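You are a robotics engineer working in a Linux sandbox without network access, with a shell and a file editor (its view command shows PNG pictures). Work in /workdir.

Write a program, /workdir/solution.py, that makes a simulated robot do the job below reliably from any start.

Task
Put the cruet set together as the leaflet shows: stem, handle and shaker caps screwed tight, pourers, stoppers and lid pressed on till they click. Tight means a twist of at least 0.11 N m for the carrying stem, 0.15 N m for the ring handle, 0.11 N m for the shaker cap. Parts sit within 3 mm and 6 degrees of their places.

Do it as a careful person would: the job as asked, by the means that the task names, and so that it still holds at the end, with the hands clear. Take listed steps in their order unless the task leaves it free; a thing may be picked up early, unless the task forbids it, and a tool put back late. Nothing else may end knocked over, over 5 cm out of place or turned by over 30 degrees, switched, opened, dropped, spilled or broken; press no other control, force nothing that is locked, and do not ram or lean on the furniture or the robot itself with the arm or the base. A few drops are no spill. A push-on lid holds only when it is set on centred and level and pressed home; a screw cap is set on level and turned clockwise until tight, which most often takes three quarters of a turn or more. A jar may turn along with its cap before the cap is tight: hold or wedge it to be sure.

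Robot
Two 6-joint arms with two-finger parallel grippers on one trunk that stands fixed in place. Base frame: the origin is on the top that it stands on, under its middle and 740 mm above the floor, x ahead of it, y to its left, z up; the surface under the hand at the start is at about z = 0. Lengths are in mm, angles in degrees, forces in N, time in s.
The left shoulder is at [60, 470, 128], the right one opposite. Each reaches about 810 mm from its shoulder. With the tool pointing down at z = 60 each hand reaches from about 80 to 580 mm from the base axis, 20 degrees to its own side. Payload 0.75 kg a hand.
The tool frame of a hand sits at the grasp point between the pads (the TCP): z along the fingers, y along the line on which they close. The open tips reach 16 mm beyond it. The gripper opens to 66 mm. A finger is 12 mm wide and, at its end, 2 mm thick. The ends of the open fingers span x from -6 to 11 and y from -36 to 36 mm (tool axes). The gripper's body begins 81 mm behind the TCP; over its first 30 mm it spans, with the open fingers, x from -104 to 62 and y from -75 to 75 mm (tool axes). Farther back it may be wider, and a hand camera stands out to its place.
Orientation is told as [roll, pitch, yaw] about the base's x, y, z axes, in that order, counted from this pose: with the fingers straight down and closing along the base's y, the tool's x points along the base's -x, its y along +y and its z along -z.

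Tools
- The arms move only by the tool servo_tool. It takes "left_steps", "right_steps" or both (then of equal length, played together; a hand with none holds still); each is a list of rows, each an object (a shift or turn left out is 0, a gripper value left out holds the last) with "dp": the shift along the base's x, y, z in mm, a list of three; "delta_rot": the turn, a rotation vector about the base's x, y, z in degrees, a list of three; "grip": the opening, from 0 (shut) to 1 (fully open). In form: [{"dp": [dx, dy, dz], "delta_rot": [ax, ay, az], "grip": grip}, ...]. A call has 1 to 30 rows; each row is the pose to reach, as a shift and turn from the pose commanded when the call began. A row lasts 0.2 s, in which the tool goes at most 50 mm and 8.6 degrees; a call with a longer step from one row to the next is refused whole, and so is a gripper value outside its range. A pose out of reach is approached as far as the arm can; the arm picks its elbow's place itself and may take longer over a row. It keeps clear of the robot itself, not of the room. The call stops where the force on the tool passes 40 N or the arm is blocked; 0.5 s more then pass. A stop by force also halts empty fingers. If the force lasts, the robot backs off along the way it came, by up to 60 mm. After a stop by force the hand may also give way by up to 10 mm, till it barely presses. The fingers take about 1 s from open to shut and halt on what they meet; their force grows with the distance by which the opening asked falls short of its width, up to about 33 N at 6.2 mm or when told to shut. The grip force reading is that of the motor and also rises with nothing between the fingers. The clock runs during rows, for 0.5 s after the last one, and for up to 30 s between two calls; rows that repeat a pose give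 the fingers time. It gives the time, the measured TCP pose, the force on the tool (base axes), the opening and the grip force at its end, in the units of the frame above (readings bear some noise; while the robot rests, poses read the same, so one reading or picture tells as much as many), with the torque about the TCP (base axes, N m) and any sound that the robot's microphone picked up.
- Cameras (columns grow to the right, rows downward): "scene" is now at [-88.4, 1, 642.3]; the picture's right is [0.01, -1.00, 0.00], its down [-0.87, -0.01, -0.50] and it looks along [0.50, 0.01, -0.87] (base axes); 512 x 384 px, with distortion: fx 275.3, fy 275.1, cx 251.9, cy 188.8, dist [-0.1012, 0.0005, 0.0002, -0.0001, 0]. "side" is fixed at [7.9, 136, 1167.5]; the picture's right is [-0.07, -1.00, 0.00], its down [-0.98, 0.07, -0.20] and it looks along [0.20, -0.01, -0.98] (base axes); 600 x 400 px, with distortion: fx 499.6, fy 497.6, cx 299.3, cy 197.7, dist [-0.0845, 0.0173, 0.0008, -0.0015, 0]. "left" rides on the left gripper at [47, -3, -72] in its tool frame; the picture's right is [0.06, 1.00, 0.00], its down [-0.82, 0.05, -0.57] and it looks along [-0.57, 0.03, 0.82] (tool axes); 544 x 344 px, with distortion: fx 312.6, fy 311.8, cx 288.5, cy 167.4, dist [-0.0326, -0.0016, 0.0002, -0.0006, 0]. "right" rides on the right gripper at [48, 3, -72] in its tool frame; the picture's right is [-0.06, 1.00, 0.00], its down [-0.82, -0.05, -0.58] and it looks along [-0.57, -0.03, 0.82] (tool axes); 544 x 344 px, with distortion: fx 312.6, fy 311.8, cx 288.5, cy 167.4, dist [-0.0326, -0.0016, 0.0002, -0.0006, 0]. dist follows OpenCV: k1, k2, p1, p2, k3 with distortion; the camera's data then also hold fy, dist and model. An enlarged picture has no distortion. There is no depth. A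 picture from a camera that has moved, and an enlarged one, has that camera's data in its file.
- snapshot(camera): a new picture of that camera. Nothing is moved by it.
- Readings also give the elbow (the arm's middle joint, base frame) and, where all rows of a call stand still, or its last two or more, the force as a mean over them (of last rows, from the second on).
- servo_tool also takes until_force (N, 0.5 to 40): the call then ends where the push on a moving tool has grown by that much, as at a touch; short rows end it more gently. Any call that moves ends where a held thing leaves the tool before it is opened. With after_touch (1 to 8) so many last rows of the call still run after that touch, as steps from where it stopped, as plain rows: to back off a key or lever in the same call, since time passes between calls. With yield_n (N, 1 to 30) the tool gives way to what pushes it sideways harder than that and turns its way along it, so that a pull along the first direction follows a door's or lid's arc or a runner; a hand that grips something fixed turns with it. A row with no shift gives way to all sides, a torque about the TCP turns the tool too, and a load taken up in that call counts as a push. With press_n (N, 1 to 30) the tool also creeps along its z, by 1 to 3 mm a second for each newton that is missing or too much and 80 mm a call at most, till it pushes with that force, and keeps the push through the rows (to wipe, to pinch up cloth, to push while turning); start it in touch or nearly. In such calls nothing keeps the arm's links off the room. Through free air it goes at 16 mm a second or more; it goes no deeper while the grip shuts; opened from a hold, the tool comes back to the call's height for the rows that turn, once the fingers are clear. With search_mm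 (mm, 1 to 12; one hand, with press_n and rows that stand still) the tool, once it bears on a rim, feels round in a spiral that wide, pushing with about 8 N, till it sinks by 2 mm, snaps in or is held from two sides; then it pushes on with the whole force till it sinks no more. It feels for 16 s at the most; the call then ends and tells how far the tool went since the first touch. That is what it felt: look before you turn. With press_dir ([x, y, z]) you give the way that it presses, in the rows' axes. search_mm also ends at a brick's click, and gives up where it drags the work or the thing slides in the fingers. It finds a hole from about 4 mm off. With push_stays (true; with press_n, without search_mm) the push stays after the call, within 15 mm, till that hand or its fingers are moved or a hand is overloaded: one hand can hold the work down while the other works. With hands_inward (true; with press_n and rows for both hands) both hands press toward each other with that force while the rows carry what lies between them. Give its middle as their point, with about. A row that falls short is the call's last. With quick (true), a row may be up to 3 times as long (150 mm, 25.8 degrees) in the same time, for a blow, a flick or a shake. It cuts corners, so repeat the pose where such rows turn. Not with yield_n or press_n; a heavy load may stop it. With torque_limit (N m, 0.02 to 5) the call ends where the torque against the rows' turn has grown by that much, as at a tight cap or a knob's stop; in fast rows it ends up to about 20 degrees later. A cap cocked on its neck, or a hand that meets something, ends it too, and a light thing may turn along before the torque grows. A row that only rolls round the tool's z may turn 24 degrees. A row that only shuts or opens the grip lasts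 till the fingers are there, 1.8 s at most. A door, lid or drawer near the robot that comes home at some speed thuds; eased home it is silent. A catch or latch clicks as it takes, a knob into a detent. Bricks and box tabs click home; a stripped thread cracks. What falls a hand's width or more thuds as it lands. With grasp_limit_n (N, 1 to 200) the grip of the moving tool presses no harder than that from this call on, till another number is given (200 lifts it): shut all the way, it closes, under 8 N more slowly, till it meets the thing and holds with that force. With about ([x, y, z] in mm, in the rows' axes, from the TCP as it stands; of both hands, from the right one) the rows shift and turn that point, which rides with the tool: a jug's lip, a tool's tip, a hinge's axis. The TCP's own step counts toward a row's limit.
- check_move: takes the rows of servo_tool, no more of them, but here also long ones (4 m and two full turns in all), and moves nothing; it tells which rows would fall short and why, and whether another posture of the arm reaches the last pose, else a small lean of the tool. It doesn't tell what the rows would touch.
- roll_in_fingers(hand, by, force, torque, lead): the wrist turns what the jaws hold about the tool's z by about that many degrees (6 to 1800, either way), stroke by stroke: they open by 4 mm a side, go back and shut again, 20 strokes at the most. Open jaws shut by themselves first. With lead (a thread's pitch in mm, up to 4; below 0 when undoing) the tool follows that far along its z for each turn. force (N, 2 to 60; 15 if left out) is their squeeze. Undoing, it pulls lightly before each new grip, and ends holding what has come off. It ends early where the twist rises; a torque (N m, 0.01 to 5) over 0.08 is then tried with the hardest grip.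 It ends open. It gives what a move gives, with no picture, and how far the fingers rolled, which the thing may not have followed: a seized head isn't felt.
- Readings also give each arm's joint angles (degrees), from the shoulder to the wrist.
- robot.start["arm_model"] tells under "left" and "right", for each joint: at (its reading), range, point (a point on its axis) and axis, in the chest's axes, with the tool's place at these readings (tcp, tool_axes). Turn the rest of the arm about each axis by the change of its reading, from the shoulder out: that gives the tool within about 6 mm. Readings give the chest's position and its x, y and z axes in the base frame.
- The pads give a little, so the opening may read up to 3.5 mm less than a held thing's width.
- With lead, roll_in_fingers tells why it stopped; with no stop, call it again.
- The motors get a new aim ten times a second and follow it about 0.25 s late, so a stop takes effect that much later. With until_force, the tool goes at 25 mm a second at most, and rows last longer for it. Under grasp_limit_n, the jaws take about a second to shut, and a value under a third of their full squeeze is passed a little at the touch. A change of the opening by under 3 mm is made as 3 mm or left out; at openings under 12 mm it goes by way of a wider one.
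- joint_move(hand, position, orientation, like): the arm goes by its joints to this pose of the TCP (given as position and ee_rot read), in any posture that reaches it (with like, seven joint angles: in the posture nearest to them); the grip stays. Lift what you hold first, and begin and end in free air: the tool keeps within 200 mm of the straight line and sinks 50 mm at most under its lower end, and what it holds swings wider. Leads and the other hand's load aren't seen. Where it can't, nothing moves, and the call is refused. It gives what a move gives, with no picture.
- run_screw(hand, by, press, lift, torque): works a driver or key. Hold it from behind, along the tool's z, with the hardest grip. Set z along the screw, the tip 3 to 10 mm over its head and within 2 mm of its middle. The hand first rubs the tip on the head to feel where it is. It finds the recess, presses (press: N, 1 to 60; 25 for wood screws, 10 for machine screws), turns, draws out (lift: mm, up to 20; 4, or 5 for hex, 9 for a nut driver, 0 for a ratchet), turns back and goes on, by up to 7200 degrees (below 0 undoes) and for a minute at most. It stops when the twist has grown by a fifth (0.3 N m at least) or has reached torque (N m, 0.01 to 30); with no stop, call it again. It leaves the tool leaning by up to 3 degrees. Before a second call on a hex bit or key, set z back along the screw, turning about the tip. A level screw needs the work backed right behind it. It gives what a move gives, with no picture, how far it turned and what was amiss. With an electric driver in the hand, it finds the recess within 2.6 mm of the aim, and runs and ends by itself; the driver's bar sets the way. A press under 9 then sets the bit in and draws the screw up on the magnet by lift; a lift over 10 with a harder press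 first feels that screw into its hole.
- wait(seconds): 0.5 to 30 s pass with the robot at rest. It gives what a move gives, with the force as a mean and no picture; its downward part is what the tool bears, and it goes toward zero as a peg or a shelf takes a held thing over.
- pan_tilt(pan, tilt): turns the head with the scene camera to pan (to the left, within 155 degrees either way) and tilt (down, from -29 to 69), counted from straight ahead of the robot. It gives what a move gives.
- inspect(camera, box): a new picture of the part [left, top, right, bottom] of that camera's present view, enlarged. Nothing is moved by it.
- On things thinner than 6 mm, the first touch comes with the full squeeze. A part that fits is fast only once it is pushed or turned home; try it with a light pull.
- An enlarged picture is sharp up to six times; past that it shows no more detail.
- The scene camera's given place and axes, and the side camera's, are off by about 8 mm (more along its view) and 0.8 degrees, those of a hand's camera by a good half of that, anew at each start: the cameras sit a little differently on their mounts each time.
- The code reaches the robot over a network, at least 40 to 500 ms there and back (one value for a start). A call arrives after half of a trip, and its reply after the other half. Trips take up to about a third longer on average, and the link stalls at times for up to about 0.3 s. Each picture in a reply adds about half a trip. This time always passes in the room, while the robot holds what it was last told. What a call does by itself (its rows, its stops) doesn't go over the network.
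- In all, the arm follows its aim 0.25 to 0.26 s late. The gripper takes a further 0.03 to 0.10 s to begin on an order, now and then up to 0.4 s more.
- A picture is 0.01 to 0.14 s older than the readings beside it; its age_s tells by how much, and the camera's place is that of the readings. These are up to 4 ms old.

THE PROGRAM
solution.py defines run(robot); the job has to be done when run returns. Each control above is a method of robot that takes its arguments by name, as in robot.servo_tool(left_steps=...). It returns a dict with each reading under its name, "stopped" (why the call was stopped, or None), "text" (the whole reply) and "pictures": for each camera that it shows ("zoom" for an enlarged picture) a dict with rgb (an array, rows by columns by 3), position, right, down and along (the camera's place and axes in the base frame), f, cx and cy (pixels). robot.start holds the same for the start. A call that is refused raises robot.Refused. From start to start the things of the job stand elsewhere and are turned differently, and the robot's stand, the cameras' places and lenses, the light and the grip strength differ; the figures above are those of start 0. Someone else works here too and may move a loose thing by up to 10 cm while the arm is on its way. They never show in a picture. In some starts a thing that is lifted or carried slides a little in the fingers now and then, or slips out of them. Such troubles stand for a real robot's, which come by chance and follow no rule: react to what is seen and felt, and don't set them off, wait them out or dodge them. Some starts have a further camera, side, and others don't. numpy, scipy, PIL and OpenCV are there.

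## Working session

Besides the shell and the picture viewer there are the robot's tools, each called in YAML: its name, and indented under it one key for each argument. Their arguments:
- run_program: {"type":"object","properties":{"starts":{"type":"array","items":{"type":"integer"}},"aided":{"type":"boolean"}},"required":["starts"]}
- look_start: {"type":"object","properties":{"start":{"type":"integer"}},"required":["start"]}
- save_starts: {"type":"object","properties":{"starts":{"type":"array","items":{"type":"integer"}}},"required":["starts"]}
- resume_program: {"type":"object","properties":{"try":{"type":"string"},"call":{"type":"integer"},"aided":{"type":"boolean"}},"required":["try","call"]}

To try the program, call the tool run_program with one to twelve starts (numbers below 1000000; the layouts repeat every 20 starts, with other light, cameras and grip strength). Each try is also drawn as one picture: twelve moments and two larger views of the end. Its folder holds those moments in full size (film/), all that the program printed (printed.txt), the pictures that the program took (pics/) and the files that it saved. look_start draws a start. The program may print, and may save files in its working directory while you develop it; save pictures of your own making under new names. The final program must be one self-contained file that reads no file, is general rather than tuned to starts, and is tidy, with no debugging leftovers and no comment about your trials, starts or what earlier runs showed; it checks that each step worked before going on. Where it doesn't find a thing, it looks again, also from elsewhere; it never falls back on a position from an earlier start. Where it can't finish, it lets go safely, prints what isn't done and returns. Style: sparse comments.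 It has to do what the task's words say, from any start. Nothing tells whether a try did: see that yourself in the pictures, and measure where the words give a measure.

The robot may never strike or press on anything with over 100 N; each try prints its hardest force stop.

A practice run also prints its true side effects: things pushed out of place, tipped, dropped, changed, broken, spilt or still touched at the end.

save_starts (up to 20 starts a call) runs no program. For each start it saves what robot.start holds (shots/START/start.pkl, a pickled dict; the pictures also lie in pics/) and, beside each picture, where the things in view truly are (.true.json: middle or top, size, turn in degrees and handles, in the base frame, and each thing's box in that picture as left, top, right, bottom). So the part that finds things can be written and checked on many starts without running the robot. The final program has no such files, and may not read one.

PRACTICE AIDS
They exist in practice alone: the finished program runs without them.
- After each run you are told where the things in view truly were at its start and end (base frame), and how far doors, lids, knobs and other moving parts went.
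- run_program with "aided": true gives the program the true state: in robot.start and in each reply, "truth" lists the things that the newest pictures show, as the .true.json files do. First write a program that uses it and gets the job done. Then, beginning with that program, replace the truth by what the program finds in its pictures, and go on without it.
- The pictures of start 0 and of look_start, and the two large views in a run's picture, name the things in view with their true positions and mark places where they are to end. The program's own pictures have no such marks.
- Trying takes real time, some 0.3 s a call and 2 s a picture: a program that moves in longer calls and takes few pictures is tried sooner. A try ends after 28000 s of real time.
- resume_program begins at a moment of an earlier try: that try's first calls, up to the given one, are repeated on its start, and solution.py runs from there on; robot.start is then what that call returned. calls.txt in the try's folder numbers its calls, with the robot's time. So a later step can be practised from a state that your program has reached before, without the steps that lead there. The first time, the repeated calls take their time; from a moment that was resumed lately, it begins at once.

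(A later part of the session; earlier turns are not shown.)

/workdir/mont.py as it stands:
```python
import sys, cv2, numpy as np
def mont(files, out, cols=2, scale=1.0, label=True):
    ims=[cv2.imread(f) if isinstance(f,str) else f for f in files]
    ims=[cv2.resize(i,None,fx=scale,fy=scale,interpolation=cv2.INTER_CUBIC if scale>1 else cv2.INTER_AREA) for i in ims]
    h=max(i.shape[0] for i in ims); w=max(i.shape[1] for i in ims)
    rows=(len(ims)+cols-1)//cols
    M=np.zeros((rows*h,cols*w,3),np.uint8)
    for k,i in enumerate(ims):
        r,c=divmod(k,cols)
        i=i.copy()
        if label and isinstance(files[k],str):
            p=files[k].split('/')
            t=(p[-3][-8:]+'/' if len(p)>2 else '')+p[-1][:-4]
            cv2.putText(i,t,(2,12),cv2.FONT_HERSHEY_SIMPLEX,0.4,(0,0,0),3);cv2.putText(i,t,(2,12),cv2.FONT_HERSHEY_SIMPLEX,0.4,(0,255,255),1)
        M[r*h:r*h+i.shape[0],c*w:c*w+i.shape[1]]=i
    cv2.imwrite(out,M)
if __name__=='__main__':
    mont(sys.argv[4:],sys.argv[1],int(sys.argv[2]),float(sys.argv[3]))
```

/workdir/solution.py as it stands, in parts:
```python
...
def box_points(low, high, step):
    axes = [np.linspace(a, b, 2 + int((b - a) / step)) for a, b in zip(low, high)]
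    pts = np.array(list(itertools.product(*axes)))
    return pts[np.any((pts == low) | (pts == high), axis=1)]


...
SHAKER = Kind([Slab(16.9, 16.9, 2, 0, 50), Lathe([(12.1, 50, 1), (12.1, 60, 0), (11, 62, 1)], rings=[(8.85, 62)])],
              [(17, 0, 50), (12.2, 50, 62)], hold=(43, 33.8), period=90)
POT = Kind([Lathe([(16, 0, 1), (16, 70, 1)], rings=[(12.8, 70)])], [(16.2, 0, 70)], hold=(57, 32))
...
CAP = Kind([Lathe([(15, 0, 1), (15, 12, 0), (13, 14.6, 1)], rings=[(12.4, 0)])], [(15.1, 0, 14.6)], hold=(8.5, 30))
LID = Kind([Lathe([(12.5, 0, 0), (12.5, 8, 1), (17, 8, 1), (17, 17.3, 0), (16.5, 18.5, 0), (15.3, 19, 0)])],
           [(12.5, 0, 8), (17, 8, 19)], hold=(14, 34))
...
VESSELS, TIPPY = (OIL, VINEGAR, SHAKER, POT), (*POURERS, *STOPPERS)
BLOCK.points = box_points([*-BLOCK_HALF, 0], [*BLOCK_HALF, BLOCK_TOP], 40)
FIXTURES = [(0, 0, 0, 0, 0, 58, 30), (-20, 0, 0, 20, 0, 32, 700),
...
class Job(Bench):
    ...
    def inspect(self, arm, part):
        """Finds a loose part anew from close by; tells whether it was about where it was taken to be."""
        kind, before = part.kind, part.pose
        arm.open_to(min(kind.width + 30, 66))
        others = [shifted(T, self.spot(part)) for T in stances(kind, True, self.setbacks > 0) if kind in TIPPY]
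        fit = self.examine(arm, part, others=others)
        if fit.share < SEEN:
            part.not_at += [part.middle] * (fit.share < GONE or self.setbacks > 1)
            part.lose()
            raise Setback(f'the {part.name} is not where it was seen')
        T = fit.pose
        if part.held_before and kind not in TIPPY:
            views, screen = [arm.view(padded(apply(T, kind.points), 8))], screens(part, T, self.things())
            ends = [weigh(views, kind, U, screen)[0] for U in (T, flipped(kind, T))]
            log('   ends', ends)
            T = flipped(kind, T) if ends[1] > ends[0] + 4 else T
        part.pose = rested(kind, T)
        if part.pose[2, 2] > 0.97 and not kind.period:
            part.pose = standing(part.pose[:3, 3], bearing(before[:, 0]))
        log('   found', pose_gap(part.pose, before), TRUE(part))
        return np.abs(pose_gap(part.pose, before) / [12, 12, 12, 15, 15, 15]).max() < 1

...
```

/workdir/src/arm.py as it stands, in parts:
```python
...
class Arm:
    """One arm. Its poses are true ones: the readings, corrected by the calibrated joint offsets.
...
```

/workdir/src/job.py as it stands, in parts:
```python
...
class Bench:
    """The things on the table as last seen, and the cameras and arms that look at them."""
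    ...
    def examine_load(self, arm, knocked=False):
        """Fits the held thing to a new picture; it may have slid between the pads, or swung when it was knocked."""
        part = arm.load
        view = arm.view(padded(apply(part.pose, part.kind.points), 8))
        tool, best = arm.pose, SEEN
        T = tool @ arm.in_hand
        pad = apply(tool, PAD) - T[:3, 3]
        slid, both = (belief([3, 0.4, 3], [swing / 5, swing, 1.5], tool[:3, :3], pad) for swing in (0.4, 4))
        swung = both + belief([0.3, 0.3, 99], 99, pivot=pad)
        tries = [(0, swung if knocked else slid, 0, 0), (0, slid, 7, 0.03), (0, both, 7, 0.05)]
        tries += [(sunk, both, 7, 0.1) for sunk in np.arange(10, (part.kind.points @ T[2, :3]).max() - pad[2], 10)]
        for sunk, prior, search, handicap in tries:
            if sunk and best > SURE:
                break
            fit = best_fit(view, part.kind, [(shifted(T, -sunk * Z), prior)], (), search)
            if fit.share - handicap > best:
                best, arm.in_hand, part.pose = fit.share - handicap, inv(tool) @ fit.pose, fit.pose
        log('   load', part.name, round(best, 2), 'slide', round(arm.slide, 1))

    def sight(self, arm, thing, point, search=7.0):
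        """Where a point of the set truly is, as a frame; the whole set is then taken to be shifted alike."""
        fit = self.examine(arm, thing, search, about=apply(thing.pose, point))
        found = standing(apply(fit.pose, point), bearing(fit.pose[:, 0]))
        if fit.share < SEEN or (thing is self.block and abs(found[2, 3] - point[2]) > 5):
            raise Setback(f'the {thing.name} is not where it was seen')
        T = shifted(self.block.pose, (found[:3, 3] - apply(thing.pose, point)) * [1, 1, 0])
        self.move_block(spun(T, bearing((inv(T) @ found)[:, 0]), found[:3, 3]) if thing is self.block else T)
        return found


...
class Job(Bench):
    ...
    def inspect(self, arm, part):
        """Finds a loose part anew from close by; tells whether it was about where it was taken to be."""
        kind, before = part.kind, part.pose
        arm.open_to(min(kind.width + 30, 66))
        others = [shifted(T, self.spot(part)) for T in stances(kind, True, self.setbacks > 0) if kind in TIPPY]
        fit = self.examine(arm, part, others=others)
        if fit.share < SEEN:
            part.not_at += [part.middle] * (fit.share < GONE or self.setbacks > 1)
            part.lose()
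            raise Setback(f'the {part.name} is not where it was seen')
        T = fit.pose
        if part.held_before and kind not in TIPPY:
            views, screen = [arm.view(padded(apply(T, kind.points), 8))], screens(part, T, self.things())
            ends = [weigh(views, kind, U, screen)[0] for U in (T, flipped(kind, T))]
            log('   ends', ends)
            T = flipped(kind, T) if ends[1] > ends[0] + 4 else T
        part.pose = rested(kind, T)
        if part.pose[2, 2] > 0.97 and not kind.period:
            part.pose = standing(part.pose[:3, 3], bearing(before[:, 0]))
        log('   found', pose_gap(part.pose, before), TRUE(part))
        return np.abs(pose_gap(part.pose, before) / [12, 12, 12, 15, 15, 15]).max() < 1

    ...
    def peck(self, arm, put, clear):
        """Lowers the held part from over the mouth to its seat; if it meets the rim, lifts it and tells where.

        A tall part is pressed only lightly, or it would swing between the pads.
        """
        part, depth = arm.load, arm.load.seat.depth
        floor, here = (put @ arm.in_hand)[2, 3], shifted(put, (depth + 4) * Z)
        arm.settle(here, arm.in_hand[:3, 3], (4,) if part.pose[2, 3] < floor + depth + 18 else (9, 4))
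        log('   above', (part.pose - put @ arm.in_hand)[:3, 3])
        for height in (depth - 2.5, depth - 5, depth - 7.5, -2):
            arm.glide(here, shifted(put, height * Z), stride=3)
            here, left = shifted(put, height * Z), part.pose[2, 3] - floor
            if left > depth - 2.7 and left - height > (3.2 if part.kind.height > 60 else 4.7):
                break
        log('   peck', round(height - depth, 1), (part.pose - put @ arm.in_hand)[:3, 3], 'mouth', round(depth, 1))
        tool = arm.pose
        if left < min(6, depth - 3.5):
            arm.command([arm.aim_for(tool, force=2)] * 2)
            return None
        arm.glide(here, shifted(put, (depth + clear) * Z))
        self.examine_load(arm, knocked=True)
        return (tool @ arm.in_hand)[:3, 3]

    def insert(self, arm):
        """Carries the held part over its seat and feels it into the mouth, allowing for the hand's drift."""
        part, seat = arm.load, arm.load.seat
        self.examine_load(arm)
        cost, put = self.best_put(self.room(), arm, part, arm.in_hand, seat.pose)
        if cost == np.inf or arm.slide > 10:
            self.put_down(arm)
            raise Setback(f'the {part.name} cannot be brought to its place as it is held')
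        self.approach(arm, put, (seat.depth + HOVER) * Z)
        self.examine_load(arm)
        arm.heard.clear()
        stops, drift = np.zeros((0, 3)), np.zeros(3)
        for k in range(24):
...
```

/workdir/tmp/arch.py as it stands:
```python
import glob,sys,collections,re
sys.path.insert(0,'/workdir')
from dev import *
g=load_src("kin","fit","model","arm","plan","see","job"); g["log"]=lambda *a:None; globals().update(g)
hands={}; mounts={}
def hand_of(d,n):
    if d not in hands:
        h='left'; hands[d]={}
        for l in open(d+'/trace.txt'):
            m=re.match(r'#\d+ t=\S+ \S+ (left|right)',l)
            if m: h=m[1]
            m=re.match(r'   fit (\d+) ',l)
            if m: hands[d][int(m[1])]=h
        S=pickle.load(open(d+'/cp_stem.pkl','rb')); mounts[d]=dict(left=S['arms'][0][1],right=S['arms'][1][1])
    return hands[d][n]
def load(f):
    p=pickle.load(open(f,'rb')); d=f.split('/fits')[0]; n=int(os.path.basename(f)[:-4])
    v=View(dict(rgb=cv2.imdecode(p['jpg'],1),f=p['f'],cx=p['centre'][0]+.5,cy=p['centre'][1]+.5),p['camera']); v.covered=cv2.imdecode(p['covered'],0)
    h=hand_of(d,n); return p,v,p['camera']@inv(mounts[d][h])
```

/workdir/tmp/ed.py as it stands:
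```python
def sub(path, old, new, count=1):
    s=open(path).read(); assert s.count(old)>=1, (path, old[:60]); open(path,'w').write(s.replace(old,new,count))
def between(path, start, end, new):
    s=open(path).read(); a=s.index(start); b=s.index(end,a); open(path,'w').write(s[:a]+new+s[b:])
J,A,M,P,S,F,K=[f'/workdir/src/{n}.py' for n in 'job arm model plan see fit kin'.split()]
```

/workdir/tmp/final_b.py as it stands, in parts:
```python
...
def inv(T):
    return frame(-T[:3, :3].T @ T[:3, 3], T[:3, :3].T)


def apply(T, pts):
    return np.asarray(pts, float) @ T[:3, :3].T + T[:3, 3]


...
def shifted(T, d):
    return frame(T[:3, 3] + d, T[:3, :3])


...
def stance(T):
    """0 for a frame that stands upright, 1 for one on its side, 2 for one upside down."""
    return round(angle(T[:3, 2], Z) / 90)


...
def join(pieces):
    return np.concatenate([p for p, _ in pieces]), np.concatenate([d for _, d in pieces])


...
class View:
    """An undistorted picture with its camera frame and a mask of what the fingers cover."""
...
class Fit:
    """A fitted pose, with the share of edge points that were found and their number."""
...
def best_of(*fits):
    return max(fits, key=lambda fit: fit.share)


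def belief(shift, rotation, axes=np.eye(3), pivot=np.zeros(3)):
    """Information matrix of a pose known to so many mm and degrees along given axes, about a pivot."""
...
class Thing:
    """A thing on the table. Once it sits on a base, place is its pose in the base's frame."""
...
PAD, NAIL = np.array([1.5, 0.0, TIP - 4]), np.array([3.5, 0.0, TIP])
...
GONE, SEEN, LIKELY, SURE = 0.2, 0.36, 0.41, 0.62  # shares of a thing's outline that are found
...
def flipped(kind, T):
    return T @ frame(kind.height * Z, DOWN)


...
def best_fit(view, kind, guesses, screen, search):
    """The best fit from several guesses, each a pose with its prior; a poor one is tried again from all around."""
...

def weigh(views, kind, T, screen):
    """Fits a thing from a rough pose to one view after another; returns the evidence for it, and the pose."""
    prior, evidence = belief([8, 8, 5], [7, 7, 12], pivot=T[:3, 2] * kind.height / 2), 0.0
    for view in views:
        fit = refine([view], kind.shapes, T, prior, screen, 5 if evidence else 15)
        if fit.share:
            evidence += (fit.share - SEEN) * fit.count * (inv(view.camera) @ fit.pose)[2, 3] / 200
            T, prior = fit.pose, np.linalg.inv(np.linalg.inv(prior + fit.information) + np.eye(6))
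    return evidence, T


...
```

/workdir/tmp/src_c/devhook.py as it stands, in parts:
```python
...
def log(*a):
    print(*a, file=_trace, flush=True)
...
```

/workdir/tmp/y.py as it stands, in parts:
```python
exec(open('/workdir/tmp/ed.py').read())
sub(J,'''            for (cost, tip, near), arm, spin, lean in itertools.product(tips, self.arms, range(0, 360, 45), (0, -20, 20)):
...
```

View /workdir/tmp/a.png

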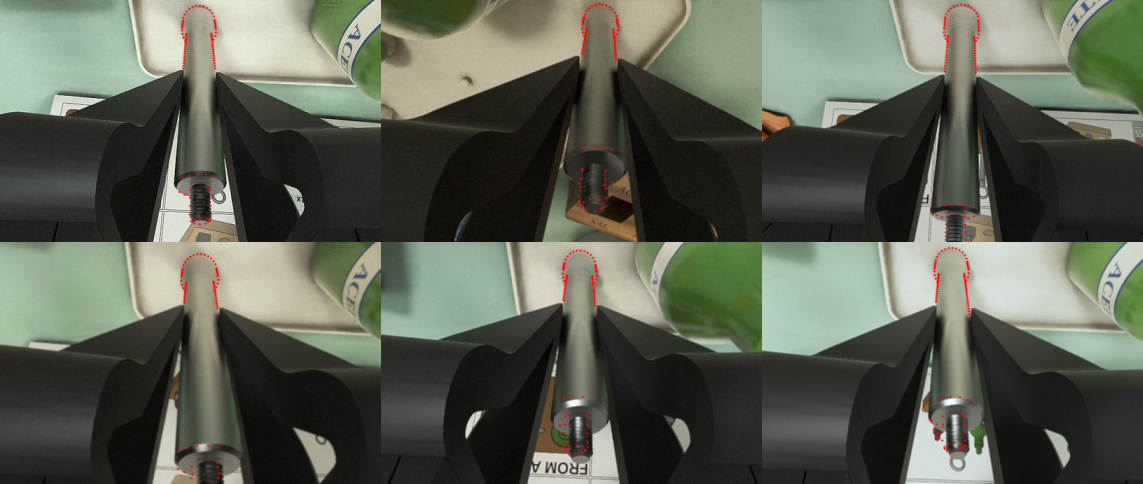

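```bash
cd /workdir; cat > tmp/x.py <<'E'
exec(open('/workdir/tmp/ed.py').read())
s=open(J).read()
a=s.index("        tool, best = arm.pose, SEEN\n"); b=s.index("    def sight(self, arm, thing, point")
s=s[:a]+'''        tool = arm.pose
        T, hold = tool @ arm.in_hand, apply(tool, PAD)
        pad = hold - T[:3, 3]
        slid, both = (belief([3, 0.4, 3], [swing / 5, swing, 1.5], tool[:3, :3], pad) for swing in (0.4, 4))
        swung = both + belief([0.3, 0.3, 99], 99, pivot=pad)

        def attempt(prior, search, handicap, sunk=0):
            fit = best_fit(view, part.kind, [(shifted(T, -sunk * Z), prior)], (), search)
            return Fit(fit.pose, fit.share - handicap, fit.count)

        fit = best_of(Fit(T, SEEN, 0), attempt(swung if knocked else slid, 0, 0),
                      attempt(slid, 7, 0.03), attempt(both, 7, 0.05))
        moved = np.linalg.norm(apply(fit.pose @ inv(T), hold) - hold) > 5
        if moved or fit.share < SURE:
            above = (part.kind.points @ T[2, :3]).max() - pad[2]
            fit = best_of(fit, *(attempt(both, 7, 0.02 if moved else 0.1, sunk) for sunk in np.arange(10, above, 10)))
        arm.in_hand, part.pose = inv(tool) @ fit.pose, fit.pose
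        log('   load', part.name, round(fit.share, 2), 'slide', round(arm.slide, 1))

'''+s[b:]
open(J,'w').write(s)
E
python3 - < tmp/x.py
cat > tmp/x.py <<'E'
exec(open('tmp/arch.py').read())
class Fake:
    slide=Arm.slide
    def view(s,pts): return s.v
for d in sorted(glob.glob('runs/041_*')):
    L=open(d+'/trace.txt').read().split('\n'); out=[]
    for i,l in enumerate(L):
        if not l.startswith('SLID '): continue
        n=next(int(x.split()[1]) for x in L[i:] if x.startswith('   fit'))
        p,v,tool=load(f'{d}/fits/{n:03d}.pkl')
        a=Fake(); a.v=v; a.pose=tool; a.in_hand=inv(tool)@p['guess']; a.load=Thing('x',g[p['kind'][0]],'x'); a.load.pose=p['guess']
        Bench.examine_load(None,a); out.append(f"{p['kind'][0]} true {l.split()[-3]} found {a.slide:.1f}")
    print(d[-4:],'; '.join(out))
E
python3 - < tmp/x.py
grep -n -B14 -A8 "vinegar cruet is not where" runs/041_start1061/trace.txt | grep -v "^.*#[0-9]* t=" | cut -c1-220
```

```text
1061 STEM true 21.6 found 22.1; OIL true 20.1 found 21.9; VINEGAR true 12.6 found 12.9; SHAKER true 5.3 found 4.8; POT true 5.4 found 6.3
1063 STEM true 26.6 found 27.4; OIL true 25.1 found 24.2; VINEGAR true 11.8 found 11.2; SHAKER true 10.0 found 8.8; POT true 9.5 found 8.5
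1066 STEM true 16.1 found 16.7; OIL true 20.5 found 19.3; VINEGAR true 8.7 found 6.9; SHAKER true 5.3 found 5.5; POT true 10.7 found 10.0
1070 STEM true 13.3 found 12.6; OIL true 26.6 found 24.8; VINEGAR true 9.3 found 9.6; SHAKER true 7.8 found 5.9; POT true 11.4 found 10.2
1075 STEM true 23.3 found 20.9; OIL true 27.1 found 27.2; VINEGAR true 7.6 found 8.6; SHAKER true 6.3 found 4.3; POT true 7.5 found 6.2
1078 STEM true 25.0 found 25.0; OIL true 13.3 found 13.6; VINEGAR true 10.1 found 9.9; SHAKER true 6.3 found 4.9; POT true 8.3 found 7.2
616-   fit 113 VINEGAR call 361 share 0.43 n 353 moved [ 2.1 -0.9 -2.4  0.1 -0.5 -0. ] at [100.9  -1.3  92.8]
617-   ends [np.float64(12.388066351507188), np.float64(74.65215359426587)]
618-   found [  2.6  -0.8 -94.4  95.6 152.5   0. ] <vinegar cruet 96,0 z0-92 y171 t0 err [ 5.4 -1.2  0.8]>
619-CHOOSE vinegar cruet right 1.0 1.0 10 [105.   -1.3  50.8  -2.1   0.   10. ]  False
623-   fit 114 VINEGAR call 366 share 0.60 n 297 moved [-3.2  1.9  2.9  0.3  0.5  0.1] at [98.1  0.7  3.8]
624-   ends [np.float64(1.6277776161540327), np.float64(14.19178929129833)]
625-   found [  -2.7    1.6   94.9 -152.6   95.5   -0. ] <vinegar cruet 96,0 z0-92 y171 t0 err [2.6 0.4 3.8]>
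626-CHOOSE vinegar cruet left 18.3 inf 140 [107.8   0.1  66.3  -2.    0.   40. ]  (array([307.3, 445.4,  24.8]), array([-0.2, -1. ,  0. ]))
629-   fit 115 VINEGAR call 370 share 0.22 n 143 moved [-1.2 -4.6  3.3  0.   0.   0. ] at [97.4 -4.1 99. ]
630:SETBACK the vinegar cruet is not where it was seen
633-   survey block 0.84
634-   survey tray 0.94
635-   survey tray 0.96
636-   survey oilcr=0.74 oilpo=0.79 oilst=0.82 vincr=0.00 vinpo=0.85 vinst=0.87 potpo=0.70 pepsh=0.63 lidli=0.73 stest=0.84 rinri=0.84 salca=0.70 pepca=0.73 salsh=0.64
637-   seek vinegar cruet 0.75 (array([99.8,  0.7, -0. ]), array([ 0., -0.,  1.])) <vinegar cruet 96,0 z0-92 y171 t0 err [ 3.8  0.7 -0. ]>
638-   survey cup 0.81 [ 2.4 62.   4. ]
```

```bash
cd /workdir; ls runs/040_start421/film; python3 - <<'E'
import glob,os,json,sys
sys.path.insert(0,'/workdir')
from mont import mont
d='runs/040_start421'
print(open(d+'/printed.txt').read())
pics=sorted(glob.glob(d+'/pics/*_zoom.png'),key=lambda f:int(os.path.basename(f).split('_')[0]))
print([os.path.basename(p)[:-9] for p in pics[-24:]])
mont(pics[-6:],'tmp/a.png',3,0.8)
E
```

```text
00_0s.png
01_70s.png
02_153s.png
03_224s.png
04_316s.png
05_491s.png
06_677s.png
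07_1036s.png
08_1211s.png
09_1417s.png
10_1745s.png
11_1948s.png
Setback: the pepper cap is not where it was seen
The cruet set is put together.

['879', '882', '888', '890', '893', '894', '906', '909', '915', '924', '931', '938', '945', '953', '959', '965', '983', '996', '998', '999', '1000', '1001', '1002', '1003']
```

View /workdir/tmp/a.png

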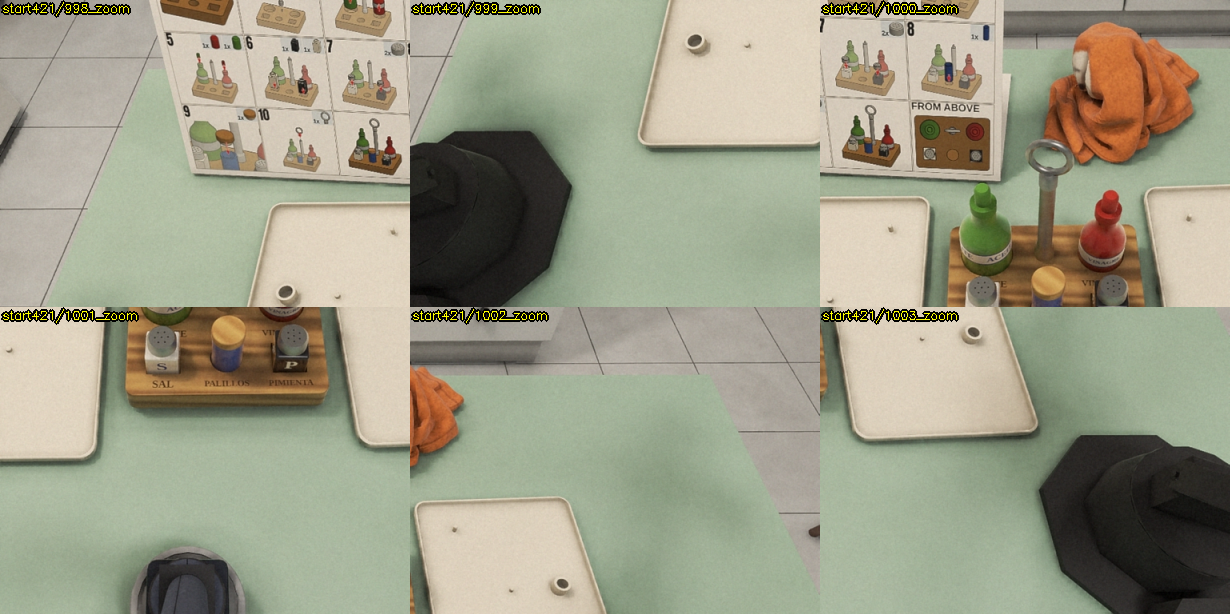

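```bash
cd /workdir; sed -n 585,632p runs/041_start1061/trace.txt | grep -v "^#[0-9]* t=" | cut -c1-230; sed -n 48,62p src/see.py; sed -n 121,130p src/see.py; grep -n "def stance" -A4 src/kin.py; echo; grep -h -E "^STUDY|   ends" runs/041_*/trace.txt runs/039_*/trace.txt | grep -A1 -E "STUDY (oil cruet|vinegar cruet|stem|pot|salt shaker|pepper shaker)" | sed 's/np.float64//g; s/\(\.[0-9]\)[0-9]*/\1/g' | cut -c1-150 | grep -v '^--' | head -70
```

```text
SETBACK the vinegar cruet cannot be brought to its place as it is held
   survey block 0.84
   survey tray 0.94
   survey tray 0.96
   survey oilcr=0.75 oilpo=0.78 oilst=0.82 vincr=0.75 vinpo=0.11 vinst=0.87 potpo=0.70 pepsh=0.63 lidli=0.73 stest=0.84 rinri=0.84 salca=0.68 pepca=0.73 salsh=0.65
   seek vinegar pourer 0.85 (array([ 254. , -259.6,   17.3]), array([ 1. , -0.3, -0. ])) <vinegar pourer 267,-265 z-1-36 y73 t92 err [5.  0.7 0.3]>
   survey cup 0.81 [ 2.4 62.   4. ]
   survey cup 0.42 [-13.1  51.3   4.2]
SURVEY call 344 t 635.7 cpu 3.0 unknown [] off [('block', '<block 278,-37 z0-46 y-88 t0 err [5.  1.1 0. ]>'), ('stem', '<stem 314,-36 z35-165 y-69 t0 err [5.  1.3 0. ]>'), ('oil cruet', '<oil cruet 312,27 z13-118 y-134 t0 err [ 4.
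STUDY vinegar cruet call 351 views [1, 1, 1] 370 0 <vinegar cruet 96,0 z0-92 y171 t0 err [ 4.  -1.5 -0.1]>
CHOOSE vinegar cruet right 2.0 2.0 15 [104.1   0.7  49.5  28.1   0.   15. ]  False
   fit 112 VINEGAR call 356 share 0.64 n 289 moved [-1.8  1.1  3.4 -0.   0.7 -0.2] at [98.2 -0.4  3.3]
   ends [np.float64(-54.10408024857396), np.float64(-4.660660065845515)]
   found [  -1.2    1.1   95.4 -152.7   95.3    0. ] <vinegar cruet 96,0 z0-92 y171 t0 err [ 2.8 -0.4  3.3]>
CHOOSE vinegar cruet left 17.4 inf 125 [ 105.6    5.9   65.6 -137.1    0.   -55. ]  (array([307.3, 445.4,  24.8]), array([-0.2, -1. ,  0. ]))
   fit 113 VINEGAR call 361 share 0.43 n 353 moved [ 2.1 -0.9 -2.4  0.1 -0.5 -0. ] at [100.9  -1.3  92.8]
   ends [np.float64(12.388066351507188), np.float64(74.65215359426587)]
   found [  2.6  -0.8 -94.4  95.6 152.5   0. ] <vinegar cruet 96,0 z0-92 y171 t0 err [ 5.4 -1.2  0.8]>
CHOOSE vinegar cruet right 1.0 1.0 10 [105.   -1.3  50.8  -2.1   0.   10. ]  False
   fit 114 VINEGAR call 366 share 0.60 n 297 moved [-3.2  1.9  2.9  0.3  0.5  0.1] at [98.1  0.7  3.8]
   ends [np.float64(1.6277776161540327), np.float64(14.19178929129833)]
   found [  -2.7    1.6   94.9 -152.6   95.5   -0. ] <vinegar cruet 96,0 z0-92 y171 t0 err [2.6 0.4 3.8]>
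CHOOSE vinegar cruet left 18.3 inf 140 [107.8   0.1  66.3  -2.    0.   40. ]  (array([307.3, 445.4,  24.8]), array([-0.2, -1. ,  0. ]))
   fit 115 VINEGAR call 370 share 0.22 n 143 moved [-1.2 -4.6  3.3  0.   0.   0. ] at [97.4 -4.1 99. ]
SETBACK the vinegar cruet is not where it was seen


def stances(kind, toppled=False, askew=False):
    """The ways a thing may rest, as frames whose middle is over the origin; askew, it leans on an edge."""
    out = [standing([0, 0, 0], yaw) for yaw in np.arange(0, kind.period or 1, np.clip(500 / kind.radius, 8, 20))]
    bulk = [kind.bulk[0], (3.5, 14, 60)] if kind is RING else kind.bulk
    for tilt in [96 if kind is RING else 90] * toppled + ([18, 61, 127] if kind in POURERS else [18, 78, 108]) * askew:
        c, s = np.cos(np.radians(tilt)), np.sin(np.radians(tilt))
        rest = max(r * s + (kind.height / 2 - z) * c for r, *ends in bulk for z in ends)
        for yaw in np.arange(0, 360, np.clip(1000 / kind.height, 8, 20) / s):
            R = turn(yaw * Z) @ turn(tilt * Y) @ turn(90 * Z)
            out.append(frame(rest * Z - R[:, 2] * kind.height / 2, R))
    return out + [flipped(kind, out[0])] * (toppled and kind in (CAP, LID, POT))




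def tumbles(kind, count, scatter):
    """Poses at random, about the origin, in which a thing touches the level."""
    chance = np.random.default_rng()
    for _ in range(count):
        T = frame(R=turn(chance.normal(0, 120, 3))) @ frame(-kind.height / 2 * Z)
        yield shifted(T, np.r_[chance.normal(0, scatter, 2), -0.8 * apply(T, kind.points)[:, 2].min()])


75:def stance(T):
76-    """0 for a frame that stands upright, 1 for one on its side, 2 for one upside down."""
77-    return round(angle(T[:3, 2], Z) / 90)
78-
79-

STUDY stem call 109 views [1, 1, 1] 297 1 <stem 300,396 z0-130 y-18 t0 err [0.4 1.2 0.4]>
   ends [(73.4), (22.7)]
STUDY oil cruet call 272 views [1, 1, 1] 508 0 <oil cruet 338,236 z4-109 y-113 t0 err [0.7 1.5 1. ]>
   ends [(111.3), (30.1)]
STUDY vinegar cruet call 351 views [1, 1, 1] 370 0 <vinegar cruet 96,0 z0-92 y171 t0 err [ 4.  -1.5 -0.1]>
   ends [(-54.1), (-4.6)]
STUDY vinegar cruet call 385 views [1, 1, 1] 363 0 <vinegar cruet 96,0 z0-92 y171 t0 err [ 4.  -1.4 -0.1]>
   ends [(71.8), (-6.3)]
STUDY stem call 107 views [1, 1, 1] 260 1 <stem 195,181 z4-134 y24 t0 err [ 5.4 -0.5 -1.2]>
   ends [(59.4), (12.4)]
STUDY oil cruet call 286 views [1, 1, 1] 456 0 <oil cruet 276,260 z4-109 y-105 t0 err [6.9 0.4 0.1]>
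   ends [(76.1), (14.3)]
STUDY vinegar cruet call 369 views [1, 1, 1] 433 0 <vinegar cruet 240,-277 z4-96 y-93 t0 err [ 0.9 -2.6 -0.3]>
   ends [(70.2), (14.0)]
STUDY stem call 95 views [1, 1, 1] 313 0 <stem 342,165 z4-134 y-83 t0 err [-3.  -4.4  0.5]>
   ends [(76.4), (-4.6)]
STUDY oil cruet call 256 views [1, 1, 1] 464 0 <oil cruet 104,1 z0-105 y81 t0 err [-5.7 -1.5  1.1]>
   ends [(104.9), (-25.2)]
STUDY oil cruet call 293 views [1, 1, 1] 465 0 <oil cruet 243,165 z4-109 y-64 t0 err [-2.9 -4.   0.4]>
   ends [(113.2), (-22.8)]
STUDY pot call 450 views [1, 1, 1] 288 1 <pot 300,403 z0-70 y-140 t0 err [-1.1 -3.2  1.7]>
   ends [(145.8), (87.3)]
STUDY stem call 110 views [1, 1, 1] 243 0 <stem 255,219 z4-134 y-151 t0 err [ 4.5  0.8 -1.8]>
   ends [(49.3), (-11.0)]
STUDY oil cruet call 264 views [1, 1, 1] 366 0 <oil cruet 297,398 z0-105 y-53 t0 err [ 2.8  2.2 -1.9]>
   ends [(90.5), (9.2)]
STUDY vinegar cruet call 338 views [1, 1, 1] 357 0 <vinegar cruet 155,-183 z4-96 y-77 t0 err [2.8 0.3 0.6]>
   ends [(-4.9), (-21.1)]
STUDY pot call 464 views [1, 1, 1] 269 1 <pot 135,179 z4-74 y-88 t0 err [3.5 0.1 0.2]>
   ends [(125.4), (72.5)]
STUDY stem call 92 views [1, 1, 1] 274 0 <stem 375,241 z4-134 y-92 t0 err [ 4.1  1.5 -1.3]>
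   ends [(73.7), (32.3)]
STUDY oil cruet call 253 views [1, 1, 1] 419 0 <oil cruet 397,300 z4-109 y33 t0 err [ 3.6  1.9 -1. ]>
   ends [(85.2), (-17.9)]
STUDY stem call 95 views [1, 1, 1] 254 0 <stem 415,172 z4-134 y-90 t0 err [ 2.5  8.2 -1. ]>
   ends [(106.6), (-8.2)]
STUDY oil cruet call 244 views [1, 1, 1] 379 1 <oil cruet 95,-6 z0-105 y155 t0 err [ 3.9  6.5 -0.2]>
   ends [(90.1), (10.0)]
STUDY pepper shaker call 647 views [1, 1, 1] 209 87 <pepper shaker 260,-287 z4-38 y13 t90 err [ 4.4 -0.1 -2.4]>
   ends [(56.8), (35.2)]
STUDY pot call 878 views [1, 1, 1] 307 1 <pot 194,135 z4-74 y-89 t0 err [3.1 2.1 0.4]>
   ends [(87.7), (66.3)]
STUDY salt shaker call 637 views [1, 1, 1] 242 90 <salt shaker 3,251 z0-34 y-74 t90 err [ 4.7 -1.8 -0.2]>
   ends [(44.8), (11.3)]
STUDY pepper shaker call 720 views [1, 1, 1] 242 91 <pepper shaker 191,-163 z4-38 y-116 t90 err [ 3.2  0.8 -3.1]>
   ends [(52.2), (40.9)]
STUDY pepper shaker call 767 views [1, 1, 1] 270 88 <pepper shaker 161,-159 z4-38 y-90 t90 err [ 2.5 -1.1 -2.1]>
   ends [(49.0), (48.9)]
STUDY pepper shaker call 915 views [1, 1, 1] 269 90 <pepper shaker 195,-159 z4-38 y-89 t90 err [ 2.3 -1.  -1.8]>
   ends [(54.1), (45.7)]
STUDY pepper shaker call 1064 views [1, 1, 1] 266 88 <pepper shaker 158,-159 z4-38 y-90 t90 err [ 3.  -0.9 -2. ]>
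   ends [(54.6), (46.8)]
STUDY pepper shaker call 1213 views [1, 1, 1] 273 90 <pepper shaker 196,-158 z4-38 y-89 t90 err [ 2.7 -1.3 -2. ]>
   ends [(52.8), (44.9)]
STUDY pepper shaker call 1363 views [1, 1, 1] 275 90 <pepper shaker 198,-159 z4-38 y-90 t90 err [ 2.8 -0.3 -1.9]>
   ends [(40.0), (26.3)]
STUDY pepper shaker call 1514 views [1, 1, 1] 257 89 <pepper shaker 158,-159 z4-38 y-90 t90 err [ 3.1  0.8 -2.3]>
   ends [(55.1), (48.7)]
STUDY pepper shaker call 1626 views [1, 1, 1] 188 91 <pepper shaker 300,-397 z0-34 y57 t90 err [-1.8 -3.3 -5.5]>
   ends [(43.4), (33.7)]
STUDY salt shaker call 584 views [1, 1, 1] 227 89 <salt shaker 225,167 z4-38 y46 t90 err [ 4.6 -2.7 -0.6]>
   ends [(31.6), (30.3)]
STUDY pot call 948 views [1, 1, 1] 279 72 <pot 261,84 z-4-55 y-154 t73 err [ 5.8 -1.5 -2. ]>
   ends [(117.7), (92.5)]
STUDY pot call 979 views [1, 1, 1] 324 89 <pot 308,78 z-3-35 y-93 t90 err [ 5.2 -2.  -0.5]>
   ends [(53.4), (53.5)]
STUDY pot call 1003 views [1, 1, 1] 295 90 <pot 308,77 z-4-36 y-91 t90 err [ 6.1 -0.7  0.2]>
   ends [(67.4), (47.9)]
STUDY pot call 1030 views [1, 1, 1] 315 89 <pot 267,73 z-4-36 y-89 t90 err [ 5.7 -1.4  0.1]>
STUDY pot call 1053 views [1, 1, 1] 295 89 <pot 224,67 z-4-36 y-86 t90 err [ 6.3 -1.6  0. ]>
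```

```bash
cd /workdir; cat > tmp/x.py <<'E'
exec(open('/workdir/tmp/ed.py').read())
sub(S,"def weigh(views, kind, T, screen):","def weigh(views, kind, T, screen, search=15):")
sub(S,"5 if evidence else 15)","5 if evidence else search)")
sub(J,"weigh(views, kind, U, screen)[0] for U in (T, flipped(kind, T))","weigh(views, kind, U, screen, 3)[0] for U in (T, flipped(kind, T))")
E
python3 - < tmp/x.py
cat > tmp/x.py <<'E'
exec(open('tmp/arch.py').read())
n_all=0
for d in sorted(glob.glob('runs/041_*')+glob.glob('runs/039_*')+glob.glob('runs/03[678]_*')):
    L=open(d+'/trace.txt').read().split('\n')
    for i,l in enumerate(L):
        if not l.startswith('   ends'): continue
        n=next(int(x.split()[1]) for x in L[i::-1] if x.startswith('   fit'))
        p=pickle.load(open(f'{d}/fits/{n:03d}.pkl','rb'))
        v=View(dict(rgb=cv2.imdecode(p['jpg'],1),f=p['f'],cx=p['centre'][0]+.5,cy=p['centre'][1]+.5),p['camera']); v.covered=cv2.imdecode(p['covered'],0)
        kind=g[p['kind'][0]]; T=p['pose']; sc=[(g[k].shapes,U) for k,U in p['others']]
        real=[float(x) for x in re.findall(r'\((-?[\d.e-]+)\)',l)] or eval(l[8:])
        e={s:[round(weigh([v],kind,U,sc,s)[0]) for U in (T,flipped(kind,T))] for s in (15,3)}
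        n_all+=1
        if any(x[1]>x[0]+4 for x in (real,*e.values())):
            print(d[-9:],p['kind'][0],'stance',stance(T),'share %.2f'%p['share'],'run',np.round(real),e,re.findall(r' t\d+ ',L[i+1]))
print(n_all)
E
python3 - < tmp/x.py
```

```text
start1045 POT stance 1 share 0.68 run [63. 73.] {15: [63, 71], 3: [63, 71]} [' t90 ']
start1057 VINEGAR stance 0 share 0.62 run [-48. -21.] {15: [66, -22], 3: [61, -47]} [' t0 ']
start1061 VINEGAR stance 0 share 0.64 run [-54.  -5.] {15: [-26, -1], 3: [-31, -6]} [' t0 ']
start1061 VINEGAR stance 2 share 0.43 run [12. 75.] {15: [19, 75], 3: [22, 74]} [' t0 ']
start1061 VINEGAR stance 0 share 0.60 run [ 2. 14.] {15: [66, 6], 3: [64, 7]} [' t0 ']
start1063 VINEGAR stance 0 share 0.60 run [70. 14.] {15: [72, 24], 3: [-5, 25]} [' t0 ']
125
```

```bash
cd /workdir; cat > tmp/x.py <<'E'
exec(open('/workdir/tmp/ed.py').read())
sub(S,"def weigh(views, kind, T, screen, search=15):","def weigh(views, kind, T, screen):")
sub(S,"5 if evidence else search)","5 if evidence else 15)")
sub(J,"weigh(views, kind, U, screen, 3)[0] for U in (T, flipped(kind, T))","weigh(views, kind, U, screen)[0] for U in (T, flipped(kind, T))")
sub(J,"        if part.held_before and kind not in TIPPY:\n            views","        if part.held_before and kind in ALIKE_AT_BOTH_ENDS:\n            views")
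sub(M,"BLOCK.points = box_points(","ALIKE_AT_BOTH_ENDS = (SHAKER, CAP, POT, LID)\nBLOCK.points = box_points(")
E
python3 - < tmp/x.py; diff -r tmp/src_c src | grep -v __pycache__; python3 build.py src/devhook.py; (K=1 python3 - < tmp/m.py) 2>&1 | tail -10 | cut -c1-60; python3 build.py; python3 lint.py; grep -n -E "log\(|# dev|TRUE\(|checkpoint|SHARES|open\(|pickle" solution.py; awk 'length>120' solution.py | wc -l; cp solution.py tmp/final_c.py; rm -rf tmp/src_d; cp -r src tmp/src_d
```

```text
diff -r tmp/src_c/arm.py src/arm.py
149a150,154
>     @property
>     def slide(self):
>         """How far the pads are from the held part's proper grip, along its axis."""
>         return abs(apply(inv(self.in_hand), PAD)[2] - pinch(self.load.kind, self.in_hand)[0])
> 
diff -r tmp/src_c/job.py src/job.py
276,278c276,278
<         tool, best = arm.pose, SEEN
<         T = tool @ arm.in_hand
<         pad = apply(tool, PAD) - T[:3, 3]
---
>         tool = arm.pose
>         T, hold = tool @ arm.in_hand, apply(tool, PAD)
>         pad = hold - T[:3, 3]
281,284c281,293
<         for prior, search, handicap in ((swung if knocked else slid, 0, 0), (slid, 7, 0.03), (both, 7, 0.05)):
<             fit = best_fit(view, part.kind, [(T, prior)], (), search)
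<             if fit.share - handicap > best:
<                 best, arm.in_hand, part.pose = fit.share - handicap, inv(tool) @ fit.pose, fit.pose
---
> 
>         def attempt(prior, search, handicap, sunk=0):
>             fit = best_fit(view, part.kind, [(shifted(T, -sunk * Z), prior)], (), search)
>             return Fit(fit.pose, fit.share - handicap, fit.count)
> 
>         fit = best_of(Fit(T, SEEN, 0), attempt(swung if knocked else slid, 0, 0),
>                       attempt(slid, 7, 0.03), attempt(both, 7, 0.05))
>         moved = np.linalg.norm(apply(fit.pose @ inv(T), hold) - hold) > 5
>         if moved or fit.share < SURE:
>             above = (part.kind.points @ T[2, :3]).max() - pad[2]
>             fit = best_of(fit, *(attempt(both, 7, 0.02 if moved else 0.1, sunk) for sunk in np.arange(10, above, 10)))
>         arm.in_hand, part.pose = inv(tool) @ fit.pose, fit.pose
>         log('   load', part.name, round(fit.share, 2), 'slide', round(arm.slide, 1))
427c436
<         if part.held_before and kind not in TIPPY:
---
>         if part.held_before and kind in ALIKE_AT_BOTH_ENDS:
552c561
<         if cost == np.inf:
---
>         if cost == np.inf or arm.slide > 10:
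571c580
<             if strain(arm.hand, put) == np.inf or body_clearance(self.room(), arm.hand, put) < 2:
---
>             if arm.slide > 10 or strain(arm.hand, put) == np.inf or body_clearance(self.room(), arm.hand, put) < 2:
diff -r tmp/src_c/model.py src/model.py
91a92
> ALIKE_AT_BOTH_ENDS = (SHAKER, CAP, POT, LID)
2217 lines
1 None t=966 calls=535 pics=226 cpu=10 vinegar stopper(r,83)
3 None t=1030 calls=546 pics=230 cpu=15 vinegar pourer(r,68)
5 None t=1034 calls=560 pics=228 cpu=12 oil stopper(l,88) 12
7 None t=968 calls=529 pics=225 cpu=9 vinegar pourer(r,73) 8
9 None t=1013 calls=563 pics=235 cpu=19 vinegar pourer(r,90)
11 None t=1016 calls=557 pics=231 cpu=16 vinegar stopper(r,9
13 None t=1047 calls=586 pics=239 cpu=38 oil pourer(l,90) 13
15 None t=1071 calls=581 pics=239 cpu=36 oil pourer(l,90) 16
17 None t=964 calls=533 pics=225 cpu=9 SCREW salt cap 7.7 l 
19 None t=957 calls=532 pics=226 cpu=10 SCREW salt cap 7.5 l
2077 lines
unused arg inside margin
unused arg contour eye
write-only attrs []
1066:    ratio = np.log((view.smooth + 30) / (earlier.smooth + 30))
1196:        blur = 1.5 ** round(np.log(max(blur, 1.0)) / np.log(1.5))
0
```

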